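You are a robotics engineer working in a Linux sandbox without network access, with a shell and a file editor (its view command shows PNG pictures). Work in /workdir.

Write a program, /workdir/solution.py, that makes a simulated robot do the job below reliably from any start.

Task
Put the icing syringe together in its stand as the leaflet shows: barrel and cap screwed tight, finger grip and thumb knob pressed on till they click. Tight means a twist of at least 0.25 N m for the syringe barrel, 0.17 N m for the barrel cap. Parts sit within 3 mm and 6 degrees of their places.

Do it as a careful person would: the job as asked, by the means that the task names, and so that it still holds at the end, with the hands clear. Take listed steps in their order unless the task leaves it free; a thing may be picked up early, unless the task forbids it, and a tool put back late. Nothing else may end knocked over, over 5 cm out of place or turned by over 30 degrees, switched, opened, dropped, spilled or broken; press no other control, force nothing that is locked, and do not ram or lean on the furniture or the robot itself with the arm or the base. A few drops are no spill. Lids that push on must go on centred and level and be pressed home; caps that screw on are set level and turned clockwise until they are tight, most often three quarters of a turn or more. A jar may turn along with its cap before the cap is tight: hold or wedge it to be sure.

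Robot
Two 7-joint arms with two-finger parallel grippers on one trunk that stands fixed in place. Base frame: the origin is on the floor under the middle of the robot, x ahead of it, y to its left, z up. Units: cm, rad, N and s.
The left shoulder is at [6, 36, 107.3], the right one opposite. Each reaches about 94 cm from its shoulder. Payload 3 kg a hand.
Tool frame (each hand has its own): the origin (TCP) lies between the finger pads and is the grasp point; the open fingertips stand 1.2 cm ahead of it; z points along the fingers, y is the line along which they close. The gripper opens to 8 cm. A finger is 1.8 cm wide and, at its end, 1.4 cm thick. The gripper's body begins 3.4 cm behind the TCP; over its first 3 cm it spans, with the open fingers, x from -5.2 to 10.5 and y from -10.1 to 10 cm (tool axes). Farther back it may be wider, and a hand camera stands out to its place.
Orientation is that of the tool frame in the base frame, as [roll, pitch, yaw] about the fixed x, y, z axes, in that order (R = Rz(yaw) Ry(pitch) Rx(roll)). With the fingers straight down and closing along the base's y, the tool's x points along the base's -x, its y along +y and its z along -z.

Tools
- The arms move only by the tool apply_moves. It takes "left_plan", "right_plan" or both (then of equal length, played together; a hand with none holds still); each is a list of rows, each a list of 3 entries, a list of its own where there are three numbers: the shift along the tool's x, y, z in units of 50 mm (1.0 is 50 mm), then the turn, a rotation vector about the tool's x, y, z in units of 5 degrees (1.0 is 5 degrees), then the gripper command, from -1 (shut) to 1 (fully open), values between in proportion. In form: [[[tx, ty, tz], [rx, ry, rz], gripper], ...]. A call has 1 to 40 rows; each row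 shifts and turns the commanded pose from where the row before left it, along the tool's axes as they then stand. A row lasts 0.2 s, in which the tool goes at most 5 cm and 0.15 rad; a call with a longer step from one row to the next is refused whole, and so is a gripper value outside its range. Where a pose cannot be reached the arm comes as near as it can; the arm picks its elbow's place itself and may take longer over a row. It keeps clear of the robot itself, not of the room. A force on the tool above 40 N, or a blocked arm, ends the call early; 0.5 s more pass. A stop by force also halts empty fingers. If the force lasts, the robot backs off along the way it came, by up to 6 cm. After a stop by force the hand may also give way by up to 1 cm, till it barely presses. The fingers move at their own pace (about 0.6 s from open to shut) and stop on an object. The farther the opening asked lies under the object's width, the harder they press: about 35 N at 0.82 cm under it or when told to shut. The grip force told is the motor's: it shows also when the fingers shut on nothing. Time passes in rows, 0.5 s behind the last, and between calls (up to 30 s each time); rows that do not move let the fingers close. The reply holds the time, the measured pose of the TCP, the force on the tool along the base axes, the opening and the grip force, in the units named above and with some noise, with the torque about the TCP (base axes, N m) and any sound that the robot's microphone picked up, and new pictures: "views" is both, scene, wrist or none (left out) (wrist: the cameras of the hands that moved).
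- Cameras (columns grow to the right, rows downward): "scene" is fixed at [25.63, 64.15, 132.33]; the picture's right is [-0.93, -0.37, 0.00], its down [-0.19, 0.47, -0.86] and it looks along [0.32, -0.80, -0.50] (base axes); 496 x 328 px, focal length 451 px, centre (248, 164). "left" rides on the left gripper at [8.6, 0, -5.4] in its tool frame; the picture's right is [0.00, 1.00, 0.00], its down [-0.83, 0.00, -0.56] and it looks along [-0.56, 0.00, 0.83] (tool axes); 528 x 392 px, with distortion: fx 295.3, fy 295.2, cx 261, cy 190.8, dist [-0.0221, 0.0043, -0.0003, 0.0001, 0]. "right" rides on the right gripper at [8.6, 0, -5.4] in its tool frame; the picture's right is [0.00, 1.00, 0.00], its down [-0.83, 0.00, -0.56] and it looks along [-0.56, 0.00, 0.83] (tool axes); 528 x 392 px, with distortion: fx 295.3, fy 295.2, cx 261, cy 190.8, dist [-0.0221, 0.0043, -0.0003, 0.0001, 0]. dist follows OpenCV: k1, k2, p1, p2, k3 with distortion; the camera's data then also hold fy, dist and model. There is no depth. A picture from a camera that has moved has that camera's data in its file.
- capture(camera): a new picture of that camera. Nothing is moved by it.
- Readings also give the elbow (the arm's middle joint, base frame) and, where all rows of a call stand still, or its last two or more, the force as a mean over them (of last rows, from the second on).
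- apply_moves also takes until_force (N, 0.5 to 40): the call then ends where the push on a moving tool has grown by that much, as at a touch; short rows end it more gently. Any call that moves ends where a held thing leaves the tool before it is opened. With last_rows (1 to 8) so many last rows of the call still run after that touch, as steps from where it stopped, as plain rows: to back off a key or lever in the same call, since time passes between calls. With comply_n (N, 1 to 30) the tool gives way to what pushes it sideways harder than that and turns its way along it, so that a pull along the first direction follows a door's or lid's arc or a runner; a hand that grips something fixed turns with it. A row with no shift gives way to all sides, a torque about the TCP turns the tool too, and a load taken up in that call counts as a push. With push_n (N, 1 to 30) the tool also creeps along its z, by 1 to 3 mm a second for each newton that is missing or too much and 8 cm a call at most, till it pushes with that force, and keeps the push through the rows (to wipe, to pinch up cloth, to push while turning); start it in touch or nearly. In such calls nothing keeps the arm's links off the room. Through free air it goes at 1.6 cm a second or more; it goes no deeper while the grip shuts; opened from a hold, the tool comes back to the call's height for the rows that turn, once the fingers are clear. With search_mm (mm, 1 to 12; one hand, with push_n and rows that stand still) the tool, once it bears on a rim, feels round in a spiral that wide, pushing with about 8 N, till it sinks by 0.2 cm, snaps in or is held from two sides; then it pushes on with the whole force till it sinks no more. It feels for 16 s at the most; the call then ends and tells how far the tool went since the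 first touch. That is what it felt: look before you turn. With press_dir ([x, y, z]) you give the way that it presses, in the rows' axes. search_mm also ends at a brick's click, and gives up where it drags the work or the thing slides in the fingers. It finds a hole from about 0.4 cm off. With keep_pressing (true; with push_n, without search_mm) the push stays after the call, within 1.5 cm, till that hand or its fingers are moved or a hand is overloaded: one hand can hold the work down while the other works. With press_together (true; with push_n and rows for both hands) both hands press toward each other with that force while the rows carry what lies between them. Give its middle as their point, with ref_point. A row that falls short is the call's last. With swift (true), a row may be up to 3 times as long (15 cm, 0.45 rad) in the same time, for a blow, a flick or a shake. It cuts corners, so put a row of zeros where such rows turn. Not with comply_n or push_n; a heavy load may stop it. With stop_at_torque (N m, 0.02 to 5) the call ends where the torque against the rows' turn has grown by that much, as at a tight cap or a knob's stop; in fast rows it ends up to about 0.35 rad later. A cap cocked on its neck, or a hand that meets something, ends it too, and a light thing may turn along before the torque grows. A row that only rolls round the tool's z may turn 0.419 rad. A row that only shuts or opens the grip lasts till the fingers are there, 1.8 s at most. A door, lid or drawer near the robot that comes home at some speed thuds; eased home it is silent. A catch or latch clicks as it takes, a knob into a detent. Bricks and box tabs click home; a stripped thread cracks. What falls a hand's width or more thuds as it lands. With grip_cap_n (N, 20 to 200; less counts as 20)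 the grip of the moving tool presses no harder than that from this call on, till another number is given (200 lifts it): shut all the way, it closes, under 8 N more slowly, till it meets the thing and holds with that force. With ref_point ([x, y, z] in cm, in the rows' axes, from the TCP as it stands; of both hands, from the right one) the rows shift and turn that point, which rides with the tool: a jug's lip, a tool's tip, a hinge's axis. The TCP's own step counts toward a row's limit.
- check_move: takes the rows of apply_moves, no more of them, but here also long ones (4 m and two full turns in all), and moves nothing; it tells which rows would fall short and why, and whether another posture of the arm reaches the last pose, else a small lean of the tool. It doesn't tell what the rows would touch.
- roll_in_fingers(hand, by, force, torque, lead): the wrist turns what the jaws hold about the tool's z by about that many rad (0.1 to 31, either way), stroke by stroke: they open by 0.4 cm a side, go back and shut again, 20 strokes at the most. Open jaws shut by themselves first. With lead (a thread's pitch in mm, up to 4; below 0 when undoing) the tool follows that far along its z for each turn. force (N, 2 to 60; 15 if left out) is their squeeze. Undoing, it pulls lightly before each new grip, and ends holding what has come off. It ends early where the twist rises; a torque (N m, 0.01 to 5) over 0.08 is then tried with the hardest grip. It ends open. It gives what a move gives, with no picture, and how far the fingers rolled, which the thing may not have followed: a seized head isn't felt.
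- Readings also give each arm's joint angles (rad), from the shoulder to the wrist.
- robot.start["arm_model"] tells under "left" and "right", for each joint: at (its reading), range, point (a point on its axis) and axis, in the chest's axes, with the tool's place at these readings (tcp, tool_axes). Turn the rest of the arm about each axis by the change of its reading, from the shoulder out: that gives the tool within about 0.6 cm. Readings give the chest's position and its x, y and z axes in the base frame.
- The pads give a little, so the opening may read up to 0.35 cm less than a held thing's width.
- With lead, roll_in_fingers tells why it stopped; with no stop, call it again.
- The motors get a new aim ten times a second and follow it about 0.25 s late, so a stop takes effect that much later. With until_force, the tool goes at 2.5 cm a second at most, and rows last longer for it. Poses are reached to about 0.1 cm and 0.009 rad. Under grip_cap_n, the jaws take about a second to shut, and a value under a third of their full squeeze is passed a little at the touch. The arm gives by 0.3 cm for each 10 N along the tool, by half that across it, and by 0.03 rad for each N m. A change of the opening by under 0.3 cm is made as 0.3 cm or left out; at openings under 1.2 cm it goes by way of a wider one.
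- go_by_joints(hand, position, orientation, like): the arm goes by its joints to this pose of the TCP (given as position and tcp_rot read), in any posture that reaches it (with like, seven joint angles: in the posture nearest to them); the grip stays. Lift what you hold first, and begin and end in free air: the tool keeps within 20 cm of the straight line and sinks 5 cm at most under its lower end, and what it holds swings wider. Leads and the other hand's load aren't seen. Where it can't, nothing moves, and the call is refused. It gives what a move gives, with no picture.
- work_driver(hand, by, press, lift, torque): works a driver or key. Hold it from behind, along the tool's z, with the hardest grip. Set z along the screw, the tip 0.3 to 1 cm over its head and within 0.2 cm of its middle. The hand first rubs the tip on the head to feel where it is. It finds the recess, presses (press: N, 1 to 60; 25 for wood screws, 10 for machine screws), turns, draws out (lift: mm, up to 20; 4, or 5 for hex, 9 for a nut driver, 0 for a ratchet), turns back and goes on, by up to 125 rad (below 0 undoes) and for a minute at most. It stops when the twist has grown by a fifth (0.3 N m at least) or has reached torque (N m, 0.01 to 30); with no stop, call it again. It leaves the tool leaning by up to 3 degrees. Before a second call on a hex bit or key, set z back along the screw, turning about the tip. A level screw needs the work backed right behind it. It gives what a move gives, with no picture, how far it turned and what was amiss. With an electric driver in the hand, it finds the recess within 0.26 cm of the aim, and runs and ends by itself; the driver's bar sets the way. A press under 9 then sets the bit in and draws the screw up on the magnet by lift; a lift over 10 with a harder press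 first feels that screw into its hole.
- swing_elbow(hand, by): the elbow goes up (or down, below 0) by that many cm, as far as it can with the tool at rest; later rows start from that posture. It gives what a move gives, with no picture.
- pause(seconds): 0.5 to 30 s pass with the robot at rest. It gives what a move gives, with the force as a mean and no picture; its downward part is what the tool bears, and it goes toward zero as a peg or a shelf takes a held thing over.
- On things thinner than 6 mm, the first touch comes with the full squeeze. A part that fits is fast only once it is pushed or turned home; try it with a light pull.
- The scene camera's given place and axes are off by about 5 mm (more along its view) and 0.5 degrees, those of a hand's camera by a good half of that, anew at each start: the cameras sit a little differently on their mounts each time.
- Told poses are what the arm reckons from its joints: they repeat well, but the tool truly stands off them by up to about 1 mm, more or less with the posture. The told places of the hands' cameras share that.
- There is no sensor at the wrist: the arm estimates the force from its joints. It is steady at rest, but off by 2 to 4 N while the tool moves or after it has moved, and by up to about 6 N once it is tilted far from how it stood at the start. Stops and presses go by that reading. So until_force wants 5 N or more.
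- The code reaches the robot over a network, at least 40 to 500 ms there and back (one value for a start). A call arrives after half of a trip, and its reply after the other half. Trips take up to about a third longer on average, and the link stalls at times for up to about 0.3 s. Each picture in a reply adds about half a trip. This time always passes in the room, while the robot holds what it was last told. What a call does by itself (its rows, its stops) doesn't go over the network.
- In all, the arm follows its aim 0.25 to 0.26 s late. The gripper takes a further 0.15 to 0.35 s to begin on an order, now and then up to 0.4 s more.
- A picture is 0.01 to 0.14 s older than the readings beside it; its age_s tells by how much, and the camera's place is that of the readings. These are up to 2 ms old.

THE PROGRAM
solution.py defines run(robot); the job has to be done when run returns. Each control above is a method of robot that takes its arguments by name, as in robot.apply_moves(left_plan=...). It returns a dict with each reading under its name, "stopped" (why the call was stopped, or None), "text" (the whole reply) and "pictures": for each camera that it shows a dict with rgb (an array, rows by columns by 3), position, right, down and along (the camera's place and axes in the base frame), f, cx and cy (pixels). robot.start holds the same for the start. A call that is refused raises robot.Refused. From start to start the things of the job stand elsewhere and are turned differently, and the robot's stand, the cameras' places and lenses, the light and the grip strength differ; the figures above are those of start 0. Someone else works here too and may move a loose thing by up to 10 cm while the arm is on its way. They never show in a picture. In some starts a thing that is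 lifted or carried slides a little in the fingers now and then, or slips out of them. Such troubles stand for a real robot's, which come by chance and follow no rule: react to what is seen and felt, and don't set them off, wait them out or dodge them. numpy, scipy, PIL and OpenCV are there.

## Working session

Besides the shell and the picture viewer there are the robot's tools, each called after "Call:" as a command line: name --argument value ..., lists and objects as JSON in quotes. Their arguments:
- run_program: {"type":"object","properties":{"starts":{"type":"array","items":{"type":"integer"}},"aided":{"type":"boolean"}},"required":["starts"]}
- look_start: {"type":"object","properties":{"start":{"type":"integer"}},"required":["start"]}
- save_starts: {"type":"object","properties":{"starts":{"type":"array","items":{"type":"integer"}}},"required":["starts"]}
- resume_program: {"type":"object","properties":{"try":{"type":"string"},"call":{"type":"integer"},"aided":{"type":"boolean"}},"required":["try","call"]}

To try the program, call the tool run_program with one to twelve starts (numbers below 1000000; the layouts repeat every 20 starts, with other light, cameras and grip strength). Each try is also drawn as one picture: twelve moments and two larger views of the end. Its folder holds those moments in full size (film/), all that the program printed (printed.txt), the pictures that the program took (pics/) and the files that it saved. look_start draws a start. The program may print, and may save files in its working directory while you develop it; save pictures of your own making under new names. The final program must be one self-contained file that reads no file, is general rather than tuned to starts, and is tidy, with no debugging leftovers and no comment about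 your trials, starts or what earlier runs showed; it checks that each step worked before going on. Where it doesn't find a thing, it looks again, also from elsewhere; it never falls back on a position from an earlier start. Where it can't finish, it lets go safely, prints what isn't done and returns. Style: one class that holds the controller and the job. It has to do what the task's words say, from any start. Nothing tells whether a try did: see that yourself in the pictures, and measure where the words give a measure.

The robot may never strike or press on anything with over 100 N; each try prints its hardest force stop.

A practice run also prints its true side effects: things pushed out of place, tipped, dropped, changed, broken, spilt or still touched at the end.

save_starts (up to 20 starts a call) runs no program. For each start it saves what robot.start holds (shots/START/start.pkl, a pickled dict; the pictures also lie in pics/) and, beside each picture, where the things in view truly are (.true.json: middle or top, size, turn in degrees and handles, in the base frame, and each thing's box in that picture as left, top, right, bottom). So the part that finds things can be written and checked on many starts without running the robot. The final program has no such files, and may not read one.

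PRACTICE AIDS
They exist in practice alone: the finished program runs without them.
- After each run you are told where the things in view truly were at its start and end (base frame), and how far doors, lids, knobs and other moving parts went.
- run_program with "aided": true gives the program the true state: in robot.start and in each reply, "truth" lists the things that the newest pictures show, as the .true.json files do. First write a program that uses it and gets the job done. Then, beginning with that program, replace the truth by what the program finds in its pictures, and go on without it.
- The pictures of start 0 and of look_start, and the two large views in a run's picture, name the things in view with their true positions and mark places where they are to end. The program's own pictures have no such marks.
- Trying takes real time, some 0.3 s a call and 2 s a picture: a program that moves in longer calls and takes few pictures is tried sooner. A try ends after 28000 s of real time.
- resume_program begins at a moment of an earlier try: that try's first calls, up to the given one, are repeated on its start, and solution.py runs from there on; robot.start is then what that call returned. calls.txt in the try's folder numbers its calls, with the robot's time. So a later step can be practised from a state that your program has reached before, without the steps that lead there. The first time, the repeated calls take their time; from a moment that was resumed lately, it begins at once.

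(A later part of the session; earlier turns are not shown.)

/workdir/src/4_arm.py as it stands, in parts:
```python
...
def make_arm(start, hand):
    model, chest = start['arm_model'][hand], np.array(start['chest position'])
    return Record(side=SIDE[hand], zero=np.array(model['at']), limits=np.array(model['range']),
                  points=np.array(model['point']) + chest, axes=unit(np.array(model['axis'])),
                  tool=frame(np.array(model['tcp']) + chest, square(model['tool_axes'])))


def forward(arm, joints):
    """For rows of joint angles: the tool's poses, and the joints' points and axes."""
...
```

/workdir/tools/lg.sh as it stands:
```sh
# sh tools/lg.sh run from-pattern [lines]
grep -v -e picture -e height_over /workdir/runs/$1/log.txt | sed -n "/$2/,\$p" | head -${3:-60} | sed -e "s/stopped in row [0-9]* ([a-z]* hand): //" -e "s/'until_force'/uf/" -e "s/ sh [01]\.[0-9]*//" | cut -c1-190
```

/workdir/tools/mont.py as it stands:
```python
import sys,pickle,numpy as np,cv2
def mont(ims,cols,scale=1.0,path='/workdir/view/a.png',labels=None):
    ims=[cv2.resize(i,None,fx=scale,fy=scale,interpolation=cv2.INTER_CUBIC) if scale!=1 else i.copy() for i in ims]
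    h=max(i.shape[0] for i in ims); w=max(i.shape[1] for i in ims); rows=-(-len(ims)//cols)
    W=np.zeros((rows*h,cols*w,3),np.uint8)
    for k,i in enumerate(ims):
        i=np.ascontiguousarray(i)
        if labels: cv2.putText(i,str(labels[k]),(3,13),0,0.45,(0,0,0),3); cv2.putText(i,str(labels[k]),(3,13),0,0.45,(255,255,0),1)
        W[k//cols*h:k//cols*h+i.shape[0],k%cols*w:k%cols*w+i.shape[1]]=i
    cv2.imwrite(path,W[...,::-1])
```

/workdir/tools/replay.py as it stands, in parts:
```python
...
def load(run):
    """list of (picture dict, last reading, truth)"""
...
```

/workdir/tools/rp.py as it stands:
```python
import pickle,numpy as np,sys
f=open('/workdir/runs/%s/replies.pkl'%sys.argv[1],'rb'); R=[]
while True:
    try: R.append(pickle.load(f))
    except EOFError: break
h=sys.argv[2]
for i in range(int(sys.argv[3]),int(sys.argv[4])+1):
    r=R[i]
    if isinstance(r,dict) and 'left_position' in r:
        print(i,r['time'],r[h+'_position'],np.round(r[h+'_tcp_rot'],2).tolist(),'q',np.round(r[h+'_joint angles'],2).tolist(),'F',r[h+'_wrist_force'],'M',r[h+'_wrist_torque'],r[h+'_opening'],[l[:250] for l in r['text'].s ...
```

```bash
cd /workdir; python tools/rp.py 022_start5 right 318 318; python tools/rp.py 022_start5 right 328 328;python tools/rp.py 022_start5 right 349 349; python tools/rp.py 022_start6 right 348 350 t; python - <<'E'
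import sys; sys.path[:0]=['/workdir/tools']
from replay import *
f=open('runs/022_start5/replies.pkl','rb'); R=[]
while True:
    try: R.append(pickle.load(f))
    except EOFError: break
arm=make_arm(R[0],'right')
for i in (318,328,338,349):
    tool,p,a=forward(arm,np.array([R[i]['right_joint angles']])); print(i,'tool x',tool[0,:3,0].round(2),'\n',p[0,3:].round(1).tolist(),a[0,4:].round(2).tolist())
for i,r in enumerate(R):
    for t in r.get('truth') or []:
        if t['name'] in('barrel cap',) and 355<i<460 and 'pictures' in r and r['pictures']: print(i,t['yaw'],[u['yaw'] for u in r['truth'] if u['name']=='syringe barrel'],end=';')
E
ls runs/022_start5/film; sh tools/lg.sh 022_start10 "screw_barrel" 200 | grep -e twist -e '!!' -e is_home -e snap | sed 's/np.float64//g' | cut -c1-120
```

```text
318 488.0 [70.84, -17.74, 80.33] [-3.14, 0.0, 3.05] q [0.68, 0.81, -0.46, 1.68, 0.49, 0.76, 0.08] F [1.7, -0.4, 0.3] M [0.01, 0.01, -0.15] 3.18 
328 502.6 [70.76, -17.69, 80.34] [3.14, 0.0, 2.94] q [0.69, 0.82, -0.47, 1.68, 0.5, 0.76, 0.18] F [1.0, 0.5, 1.8] M [0.18, 0.04, -0.12] 3.18 
349 533.6 [70.66, -17.93, 77.41] [3.14, 0.0, 2.91] q [0.67, 0.87, -0.44, 1.67, 0.52, 0.72, 0.2] F [1.5, 0.4, 1.7] M [0.01, 0.09, -0.03] 3.18 
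349 529.1 [52.96, 17.88, 106.2] [-3.14, -0.38, -1.57] q [0.88, 1.06, 0.18, 0.41, -0.39, 1.98, -0.68] F [1.0, 0.9, -0.3] M [-0.13, 0.15, -0.06] 7.99 ['right hand out of reach, approached as far as the arm can: row 4 (row 4: the arm is stretched; short by 1.9 cm and 0.0 rad)', "right joints allow a turn about the tool's z of: [2.793, -2.967]"]
350 530.1 [52.79, 17.76, 106.85] [-3.14, -0.38, -1.57] q [0.88, 1.03, 0.18, 0.44, -0.39, 1.98, -0.67] F [1.4, 0.7, -0.5] M [-0.02, 0.09, -0.12] 7.99 ['right hand out of reach, approached as far as the arm can: row 2 (row 2: the arm is stretched; short by 0.8 cm and 0.0 rad)', "right joints allow a turn about the tool's z of: [2.793, -2.967]"]
318 tool x [-1.   0.1 -0. ] 
 [[30.0, -21.1, 123.6], [61.9, -17.7, 101.0], [61.9, -17.7, 101.0], [70.8, -17.8, 90.3]] [[0.69, -0.01, -0.72], [0.01, 1.0, -0.0], [0.0, -0.0, -1.0]]
328 tool x [-0.98  0.2  -0.  ] 
 [[30.0, -21.0, 123.6], [61.9, -17.6, 101.0], [61.9, -17.6, 101.0], [70.8, -17.7, 90.3]] [[0.69, -0.01, -0.72], [0.02, 1.0, 0.0], [0.0, 0.0, -1.0]]
338 tool x [-0.93  0.36 -0.  ] 
 [[29.9, -20.8, 123.6], [61.8, -17.6, 100.9], [61.8, -17.6, 100.9], [70.6, -17.8, 90.3]] [[0.69, -0.02, -0.72], [0.03, 1.0, 0.0], [0.0, 0.0, -1.0]]
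349 tool x [-0.97  0.23 -0.  ] 
 [[30.9, -20.8, 122.1], [61.8, -17.7, 98.1], [61.8, -17.7, 98.1], [70.6, -18.0, 87.4]] [[0.66, -0.02, -0.75], [0.03, 1.0, 0.0], [0.0, 0.0, -1.0]]
357 85.0 [-172.0];403 -96.0 [-173.0];406 -96.0 [-173.0];453 -96.0 [-173.0];456 -96.0 [-173.0];459 -96.0 [-173.0];00_0s.png
01_22s.png
02_86s.png
03_110s.png
04_140s.png
05_201s.png
06_255s.png
07_350s.png
08_435s.png
09_541s.png
10_743s.png
11_803s.png
 twist [-0.01, 0.15] {'barrel': 0, 'cap': 0}
 twist [0.06, 0.23] {'barrel': (201.71596178649597), 'cap': 0}
 twist [0.02, 0.21] {'barrel': (452.7062939542428), 'cap': 0}
 twist [0.02, 0.11] {'barrel': (703.1809641063719), 'cap': 0}
 twist [0.03, 0.01] {'barrel': (872.6966978065157), 'cap': 0}
 twist [0.2, 0.12] {'barrel': (897.6966978065157), 'cap': 0}
 twist [0.51, 0.12] {'barrel': (922.6966978065157), 'cap': 0}
 twist [0.33, 0.02] {'barrel': (947.6966978065157), 'cap': 0}
 !! twist RuntimeError('the turn was stopped')
 twist [0.27, 0.28] {'barrel': (957.6966978065157), 'cap': 0}
 twist [0.44, 0.37] {'barrel': (982.6966978065157), 'cap': 0}
 twist [0.16, 0.15] {'barrel': (1007.6966978065157), 'cap': 0}
 twist [0.38, 0.16] {'barrel': (1017.6966978065157), 'cap': 0}
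 twist [0.36, 0.14] {'barrel': (1042.6966978065157), 'cap': 0}
 is_home True [-0.07, 0.05, -0.09] barrel at [59.51, 2.46, 85.78] tilt 0.9 yaw -151.7 m 0.42 | true [59.6, 2.4, 85.9] t0
 is_home True [-0.0, 0.02, 0.06] plunger at [59.54, 2.47, 89.48] tilt 0.2 yaw 19.1 m 0.56 | true [59.6, 2.4, 89.4] t0 y5
 is_home True [-0.0, 0.02, 0.06] plunger at [59.54, 2.47, 89.48] tilt 0.2 yaw 19.1 m 0.56 | true [59.6, 2.4, 89.4] t0 y5
 twist [0.03, 0.13] {'barrel': (1052.6966978065157), 'cap': 0}
 twist [-0.01, 0.22] {'barrel': (1052.6966978065157), 'cap': (182.68230383225003)}
 twist [0.04, 0.23] {'barrel': (1052.6966978065157), 'cap': (433.4892895055549)}
 twist [0.21, 0.2] {'barrel': (1052.6966978065157), 'cap': (684.468162517399)}
 twist [0.24, 0.06] {'barrel': (1052.6966978065157), 'cap': (922.8419640363651)}
 twist [0.38, 0.11] {'barrel': (1052.6966978065157), 'cap': (962.8419640363651)}
 twist [0.52, 0.1] {'barrel': (1052.6966978065157), 'cap': (977.8419640363651)}
 is_home True [0.01, 0.0, 0.05] cap at [59.59, 2.51, 91.12] tilt 0.8 yaw -5.0 m 0.68 | true [59.6, 2.4, 91.1] t0 y-27
  #434 t620 {uf: 28} [59.64, 2.41, 92.99] F [-0.2, 0.6, 0.6] op 2.9 36.8 touch ['heard: snap']
 is_home True [-0.0, 0.02, 0.07] grip at [59.59, 2.5, 92.68] tilt 0.5 yaw 83.4 m 0.78 | true [59.6, 2.4, 92.7] t0 y-97
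  #464 t669 {uf: 28} [59.7, 2.48, 96.64] F [1.2, 1.3, 0.5] op 2.69 36.9 touch ['heard: snap']
 is_home True [-0.0, 0.06, 0.0] knob at [59.56, 2.5, 96.1] tilt 0.2 yaw -4.7 m 0.74 | true [59.6, 2.5, 96.1] t0 y138
```

View /workdir/runs/022_start5/film.png

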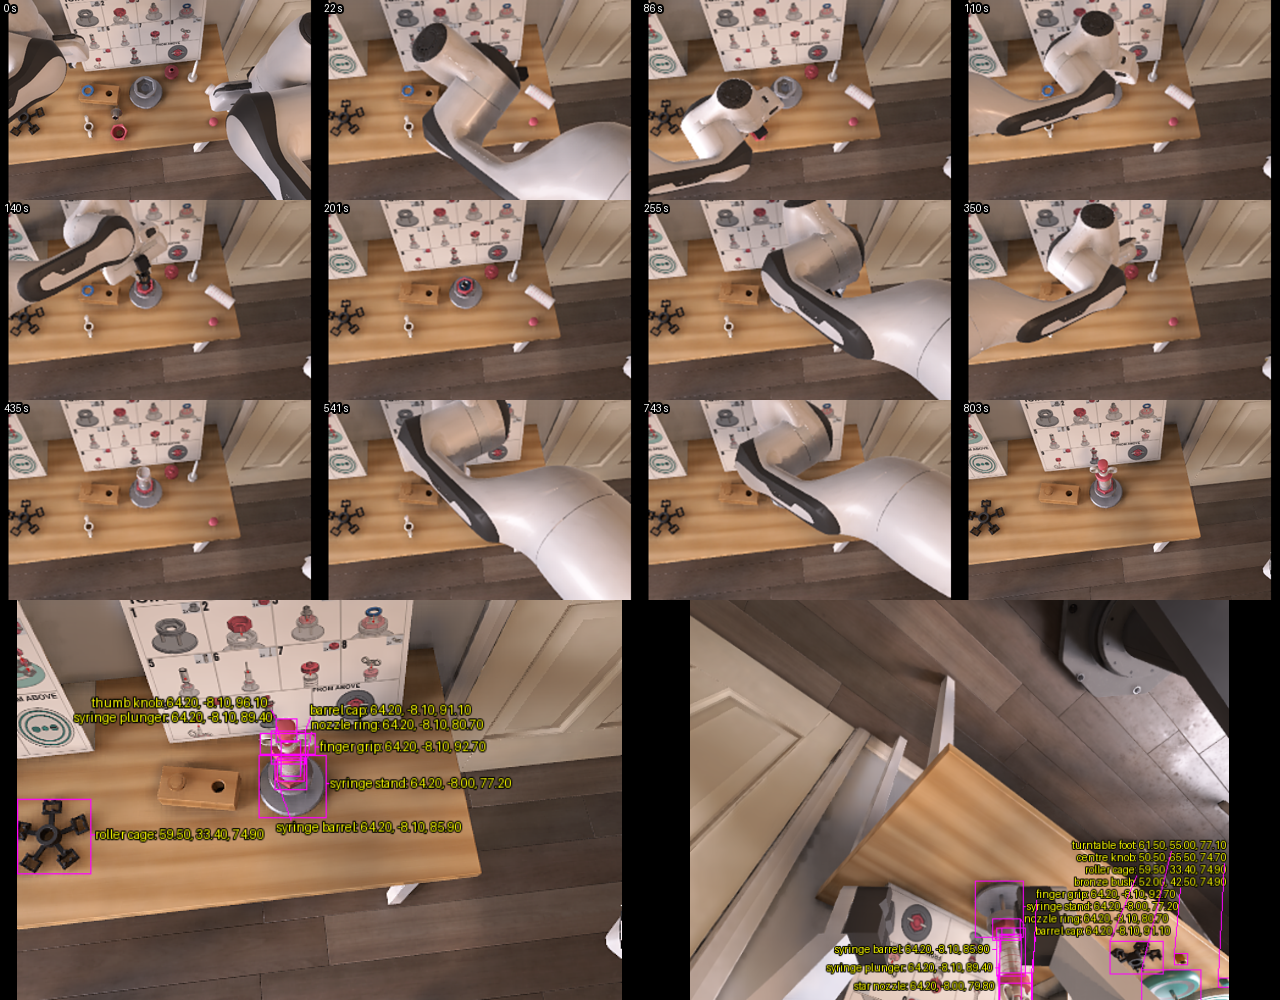

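```bash
cd /workdir && wc -l src/*.py && cat src/1_geometry.py && cat src/4_arm.py
```

```text
  169 src/1_geometry.py
  207 src/2_vision.py
  153 src/3_finding.py
  121 src/4_arm.py
  782 src/5_job.py
 1432 total
"""Puts the icing syringe together in its stand.

The hand cameras find the parts by colour and measure them by fitting shape models to their edges. Grasps and paths
are chosen against a height map of the table. Each step is checked by height, force, sound and picture, and is done
again where it failed. Units: cm, N, N m; angles in degrees unless they come from the robot.
"""
from itertools import product
from types import SimpleNamespace as Record

import cv2
import numpy as np
from scipy.spatial.transform import Rotation

cv2.setNumThreads(1)

TABLE = 74.0
X, Y, Z = np.eye(3)


# ---------------------------------------------------------------- frames

def unit(v):
    return v / np.maximum(np.linalg.norm(v, axis=-1, keepdims=True), 1e-9)


def turn(axis, degrees):
    """Rotation matrix (or matrices) about a unit axis."""
    return Rotation.from_rotvec(np.multiply.outer(np.radians(degrees), axis)).as_matrix()


def exp(vector):
    return Rotation.from_rotvec(vector).as_matrix()


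def log(matrix):
    return Rotation.from_matrix(matrix).as_rotvec()


def frame(position=(0, 0, 0), axes=np.eye(3)):
    """Pose matrix (or matrices) from a position and axes."""
    position, axes = np.asarray(position, float), np.asarray(axes)
    pose = np.tile(np.eye(4), np.broadcast_shapes(position.shape[:-1], axes.shape[:-2]) + (1, 1))
    pose[..., :3, :3], pose[..., :3, 3] = axes, position
    return pose


def apply(pose, points):
    return points @ pose[:3, :3].T + pose[:3, 3]


def square(columns):
    """The rotation matrix nearest to three rounded axes."""
    u, _, v = np.linalg.svd(np.array(columns, float).T)
    return u @ v


def angle(a, b):
    return np.degrees(np.arccos(np.clip(np.dot(unit(a), unit(b)), -1, 1)))


def heading(v):
    return np.degrees(np.arctan2(v[1], v[0]))


def wrap(degrees, period=360):
    return (degrees + period / 2) % period - period / 2


def aligned(pose, like, period):
    """The pose of a thing that looks the same after each period (0: after any turn), turned as near as can be to another."""
    spin = heading(like[:3, 0] @ pose[:3, :3])
    return pose @ frame(axes=turn(Z, period * round(spin / period) if period else spin))


def ramp(value, low, high):
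    return np.clip((value - low) / (high - low), 0, 1)


# ---------------------------------------------------------------- shapes
# A solid is a grid of vertices, closed both ways: a row for each corner of its profile, a column for each step round.

def lathe(profile, place=np.eye(4), steps=36):
    """Solid of revolution from (radius, height) corners; a third entry makes that corner a hexagon."""
    a = np.arange(steps) * 2 * np.pi / steps
    hexagon, circle = 1 / np.cos((a + np.pi / 6) % (np.pi / 3) - np.pi / 6), 2 / (1 + np.cos(np.pi / steps))
    radii = [max(r, 1e-3) * (hexagon if flats else circle) for r, _, *flats in profile]
    return apply(place, np.array([np.c_[r * np.cos(a), r * np.sin(a), np.full(steps, corner[1])]
                                  for r, corner in zip(radii, profile)]))


def prism(corners, x0, x1, pieces=1):
    """Solid with a cross-section of (y, z) corners, drawn out along x."""
    corners = np.array(corners, float)
    loop = np.concatenate([np.linspace(a, b, pieces, endpoint=False) for a, b in zip(corners, np.roll(corners, -1, 0))])
    hub = loop.mean(0) + 1e-3 * (loop - loop.mean(0))
    rows = [(x0, hub)] + [(x, loop) for x in np.linspace(x0, x1, pieces + 1)] + [(x1, hub)]
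    return np.array([np.c_[np.full(len(loop), x), section] for x, section in rows])


def block(x0, x1, y0, y1, z0, z1):
    return prism([(y0, z0), (y1, z0), (y1, z1), (y0, z1)], x0, x1)


def faces(solids):
    return np.concatenate([np.stack([v, np.roll(v, -1, 1), np.roll(v, (-1, -1), (0, 1)), np.roll(v, -1, 0)], 2)
                           .reshape(-1, 4, 3) for v in solids])


def skin(solids, gap):
    """Points on the surface, about gap apart."""
    points = []
    for a, b, c, d in faces(solids):
        s, t = (np.linspace(0, 1, int(max(np.linalg.norm(p), np.linalg.norm(q)) / gap) + 2)[:, None]
                for p, q in ((b - a, c - d), (d - a, c - b)))
        points.append(((a + s * (b - a))[:, None] * (1 - t) + (d + s * (c - d))[:, None] * t).reshape(-1, 3))
    points = np.concatenate(points)
    return points[np.unique(np.round(points / gap * 1.3).astype(int), axis=0, return_index=True)[1]]


def shape(solids, gap=0.45):
    """What the picture fit needs of a thing: faces, and points along its edges with the two normals there."""
    starts, ends, normals = [], [], []
    for v in solids:
        right, up = np.roll(v, -1, 1), np.roll(v, -1, 0)
        normal = unit(np.cross(np.roll(right, -1, 0) - v, up - right))
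        for end, beside in ((right, np.roll(normal, 1, 0)), (up, np.roll(normal, 1, 1))):
            edge = (np.linalg.norm(end - v, axis=-1) > 0.06) & ((normal * beside).sum(-1) < 0.9999)
            starts.append(v[edge]), ends.append(end[edge]), normals.append(np.stack([normal, beside], 2)[edge])
    starts, ends, normals = map(np.concatenate, (starts, ends, normals))
    count = np.ceil(np.linalg.norm(ends - starts, axis=1) / gap).astype(int)
    edge = np.repeat(np.arange(len(count)), count)
    along = ((ends - starts) / count[:, None])[edge]
    at = starts[edge] + along * (np.concatenate([np.arange(n) for n in count]) + 0.5)[:, None]
    surface = skin(solids, 0.225)
    middle = (surface.min(0) + surface.max(0)) / 2
    return Record(solids=solids, faces=faces(solids), at=at, along=along, normals=normals[edge],
                  sharp=normals[edge].prod(1).sum(1) < 0.87, skin=surface, middle=middle,
                  radius=np.linalg.norm(surface - middle, axis=1).max())


def hand_solids(opening):
    """The hand in the tool frame: two fingers, body, box, camera, its stalk, and the wrist."""
    finger = np.array([(0, 1.2), (0, -0.6), (1.0, -2.2), (1.0, -3.4), (2.7, -3.4), (2.7, -2.2), (1.45, 0.0), (1.45, 1.2)])
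    finger = finger + (opening / 2, 0)
    return [prism(finger, -0.95, 0.95), prism(finger[::-1] * (-1, 1), -0.95, 0.95),
            block(-2.2, 2.2, -10.2, 10.2, -15, -3.4), block(-5.3, -2.2, -1.7, 1.7, -8, -4.2),
            block(7.3, 10.8, -1.5, 1.5, -8.2, -4.4), block(2.2, 9, -1.5, 1.5, -11, -7),
            lathe([(0, -28), (6, -28), (6, -15), (4.6, -11), (0, -11)], steps=12)]


HEX = True
SOLIDS = {
    'stand': [lathe([(0, 0), (5.8, 0), (5.8, 0.85), (5.55, 1.15), (0, 1.15)]),
              lathe([(1.4, 5), (3.7, 5), (3.7, 6.5), (2.75, 6.5, HEX), (2.55, 6.3, HEX), (2.55, 5.6, HEX), (1.4, 5.6)])],
    'ring': [lathe([(1.05, 0), (2.5, 0, HEX), (2.5, 2.1, HEX), (2.2, 2.1), (2.05, 1.95), (2.05, 0.33), (1.05, 0.33)])],
    'nozzle': [lathe([(0, 0), (0.5, 0), (0.96, 3), (1.95, 3), (1.95, 3.2), (1.04, 3.2), (1.04, 5.65), (0.8, 5.65),
                      (0.8, 2.5), (0, 2.5)])],
    'seal': [lathe([(1.23, 0.02), (1.95, 0.02), (1.95, 0.58), (1.23, 0.58)])],
    'barrel': [lathe([(1.72, 0), (1.97, 0), (1.97, 1), (1.89, 1.3), (1.89, 8.7), (1.97, 9), (1.97, 10), (1.72, 10)])],
    'plunger': [lathe([(0, 0), (1.6, 0), (1.6, 1.7), (0.5, 1.7), (0.5, 12.45), (0.35, 12.45), (0.35, 13.45), (0, 13.45)])],
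    'cap': [lathe([(2.05, 0), (2.5, 0), (2.5, 1.58), (1, 1.58), (1, 2.75), (0.57, 2.75), (0.57, 1.2), (2.05, 1.2)])],
    'grip': [lathe([(1.04, 0), (1.5, 0), (1.5, 1.15), (1.04, 1.15)])] +
            [lathe([(1.03, -0.4), (1.31, -0.4), (1.31, 0.4), (1.03, 0.4)], frame((x, 0, 1.32), turn(X, 90)), 24)
             for x in (-2.62, 2.62)],
    'knob': [lathe([(0.37, 0), (1.4, 0), (1.4, 1.45), (0.7, 1.72), (0, 1.8), (0, 1), (0.37, 1)])],
    'rod': [lathe([(0, -3), (0.5, -3), (0.5, -1), (0.35, -1), (0.35, 0), (0, 0)])],
    'holder': [block(-6.5, 6.5, -3, 3, 0, 3.6), lathe([(1.2, 3.6), (1.25, 3.6), (1.25, 3.61), (1.2, 3.61)], frame((3.6, 0, 0)))],
    'leaflet': [prism([(-7.25, 0), (7.25, 0), (7.25, 28.7)], -21, 21, 10)],
}


# ---------------------------------------------------------------- room for the arm

SIDE = {'left': 1, 'right': -1}
DOWN = np.diag([-1.0, 1, -1])
CAMERA_PLACE, CAMERA_AXIS = np.array([8.6, 0, -5.4]), np.array([-0.56, 0, 0.83])
MAP_CORNER, MAP_CELL, MAP_SIZE = np.array([15.0, -70.0]), 0.25, (360, 640)
MARGINS = (0.25, 0.75, 1.25, 2.25)


def make_arm(start, hand):
    model, chest = start['arm_model'][hand], np.array(start['chest position'])
    return Record(side=SIDE[hand], zero=np.array(model['at']), limits=np.array(model['range']),
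                  points=np.array(model['point']) + chest, axes=unit(np.array(model['axis'])),
                  tool=frame(np.array(model['tcp']) + chest, square(model['tool_axes'])))


def forward(arm, joints):
    """For rows of joint angles: the tool's poses, and the joints' points and axes."""
    pose, points, axes = frame(np.zeros((len(joints), 3))), [], []
    for point, axis, change in zip(arm.points, arm.axes, (joints - arm.zero).T):
        points.append(pose[:, :3, :3] @ point + pose[:, :3, 3])
        axes.append(pose[:, :3, :3] @ axis)
        spin = exp(change[:, None] * axis)
        pose = pose @ frame(point - spin @ point, spin)
    return pose @ arm.tool, np.stack(points, 1), np.stack(axes, 1)


def follow(arm, joints, goals, rounds):
    """Damped least-squares steps toward the goal poses: the joint angles, what is still missing, and the joints' points."""
    for round_ in range(rounds + 1):
        tool, points, axes = forward(arm, joints)
        error = np.c_[(goals - tool)[:, :3, 3] / 30, log(goals[:, :3, :3] @ tool[:, :3, :3].swapaxes(1, 2))]
        if round_ == rounds:
            return joints, np.linalg.norm(error, axis=1), points
        slope = np.concatenate([np.cross(axes, tool[:, None, :3, 3] - points) / 30, axes], 2)
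        step = (slope @ np.linalg.solve(slope.swapaxes(1, 2) @ slope + 0.002 * np.eye(6), error[..., None]))[..., 0]
        joints = np.clip(joints + step / np.maximum(1, abs(step).max(1, keepdims=True) / 0.4), *arm.limits.T)


def wrist_room(arm, joints):
    """How far the last joint can still roll the tool clockwise, and how far back."""
    room = np.degrees([joints[..., 6] - arm.limits[6, 0], arm.limits[6, 1] - joints[..., 6]])
    return room[::-1] if arm.axes[6] @ arm.tool[:3, 2] > 0 else room


def stance(arm, poses):
    """Poses as position, lean from the vertical (two parts of a rotation vector) and yaw within the wrist's range."""
    ahead = poses[..., :3, 2]
    lean = unit(np.cross(-Z, ahead)) * np.arccos(np.clip(-ahead[..., 2:], -1, 1))
    level = exp(-lean) @ poses[..., :3, :3]
    centre = heading((poses[..., :3, 3] - arm.points[0]).T) - 45 * arm.side
    yaw = centre + wrap(heading(-level[..., 0].T) - centre)
    return np.concatenate([poses[..., :3, 3], lean[..., :2], np.radians(yaw)[..., None]], -1)


def pose_of(stances):
    return frame(stances[..., :3], exp(stances[..., [3, 4, 4]] * (1, 1, 0)) @ exp(stances[..., 5:] * Z) @ DOWN)


def pointing_down(position, yaw, tilt=0):
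    """Tool pose: at yaw 0 the camera is on the robot's side; a tilt above 0 points the fingers away from it."""
    return frame(position, turn(Z, yaw) @ turn(Y, -np.asarray(tilt, float)) @ DOWN)


def raised(poses, by):
    return frame((0, 0, by)) @ poses


def spun(poses, point, degrees):
    """Poses turned about the vertical through a point."""
    return frame(point, turn(Z, degrees)) @ frame(-np.asarray(point)) @ poses


def map_cells(points):
    index = ((points[..., :2] - MAP_CORNER) / MAP_CELL + 0.5).astype(np.int32)
    return index[..., 0].clip(0, MAP_SIZE[0] - 1), index[..., 1].clip(0, MAP_SIZE[1] - 1)


def height_map(things, under=None):
    heights = np.full(MAP_SIZE, TABLE, np.float32) if under is None else under.copy()
    for thing in things:
        points = apply(thing.pose, thing.shape.skin)
        np.maximum.at(heights, map_cells(points), points[:, 2])
    return heights


def widened(heights, margin):
    """The map with everything that stands on the table grown by a margin."""
    size = 2 * int(round(margin / MAP_CELL)) + 1
    grown = cv2.dilate(heights, cv2.getStructuringElement(cv2.MORPH_ELLIPSE, (size, size)))
    return np.where(grown > TABLE + 0.05, grown + margin, np.float32(TABLE + 0.05))


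def hand_cloud(opening):
    solids = hand_solids(opening)
    return np.concatenate([skin(solids[:2], 0.45), skin(solids[2:6], 0.9), skin(solids[6:], 1.4)]).astype(np.float32)


def clearance(poses, cloud, maps):
    """For each pose, how many of the maps the cloud stays above."""
    count = np.zeros(len(poses), int)
    for first in range(0, len(poses), 100):
        part = poses[first:first + 100].astype(np.float32)
        points = cloud @ part[:, :3, :3].swapaxes(1, 2) + part[:, None, :3, 3]
        cells = map_cells(points)
        count[first:first + 100] = sum((points[..., 2] > heights[cells]).all(1) for heights in maps)
    return count


def brushes(poses, opening, thing):
    """For each pose: whether the hand would touch a thing on its way down to it."""
    points = apply(thing.pose, thing.shape.skin[::3])
    points = (points - np.arange(0, 5, 0.4)[:, None, None] * Z).reshape(-1, 3).astype(np.float32)
    boxes = np.array([(solid.min((0, 1)) - 0.12, solid.max((0, 1)) + 0.12) for solid in hand_solids(opening)[:6]], np.float32)
    touched = []
    for pose in poses.astype(np.float32):
        x, y, z = ((points - pose[:3, 3]) @ pose[:3, :3]).T.copy()
        touched.append(any(((z > a[2]) & (z < b[2]) & (y > a[1]) & (y < b[1]) & (x > a[0]) & (x < b[0])).any() for a, b in boxes))
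    return np.array(touched, bool)
```

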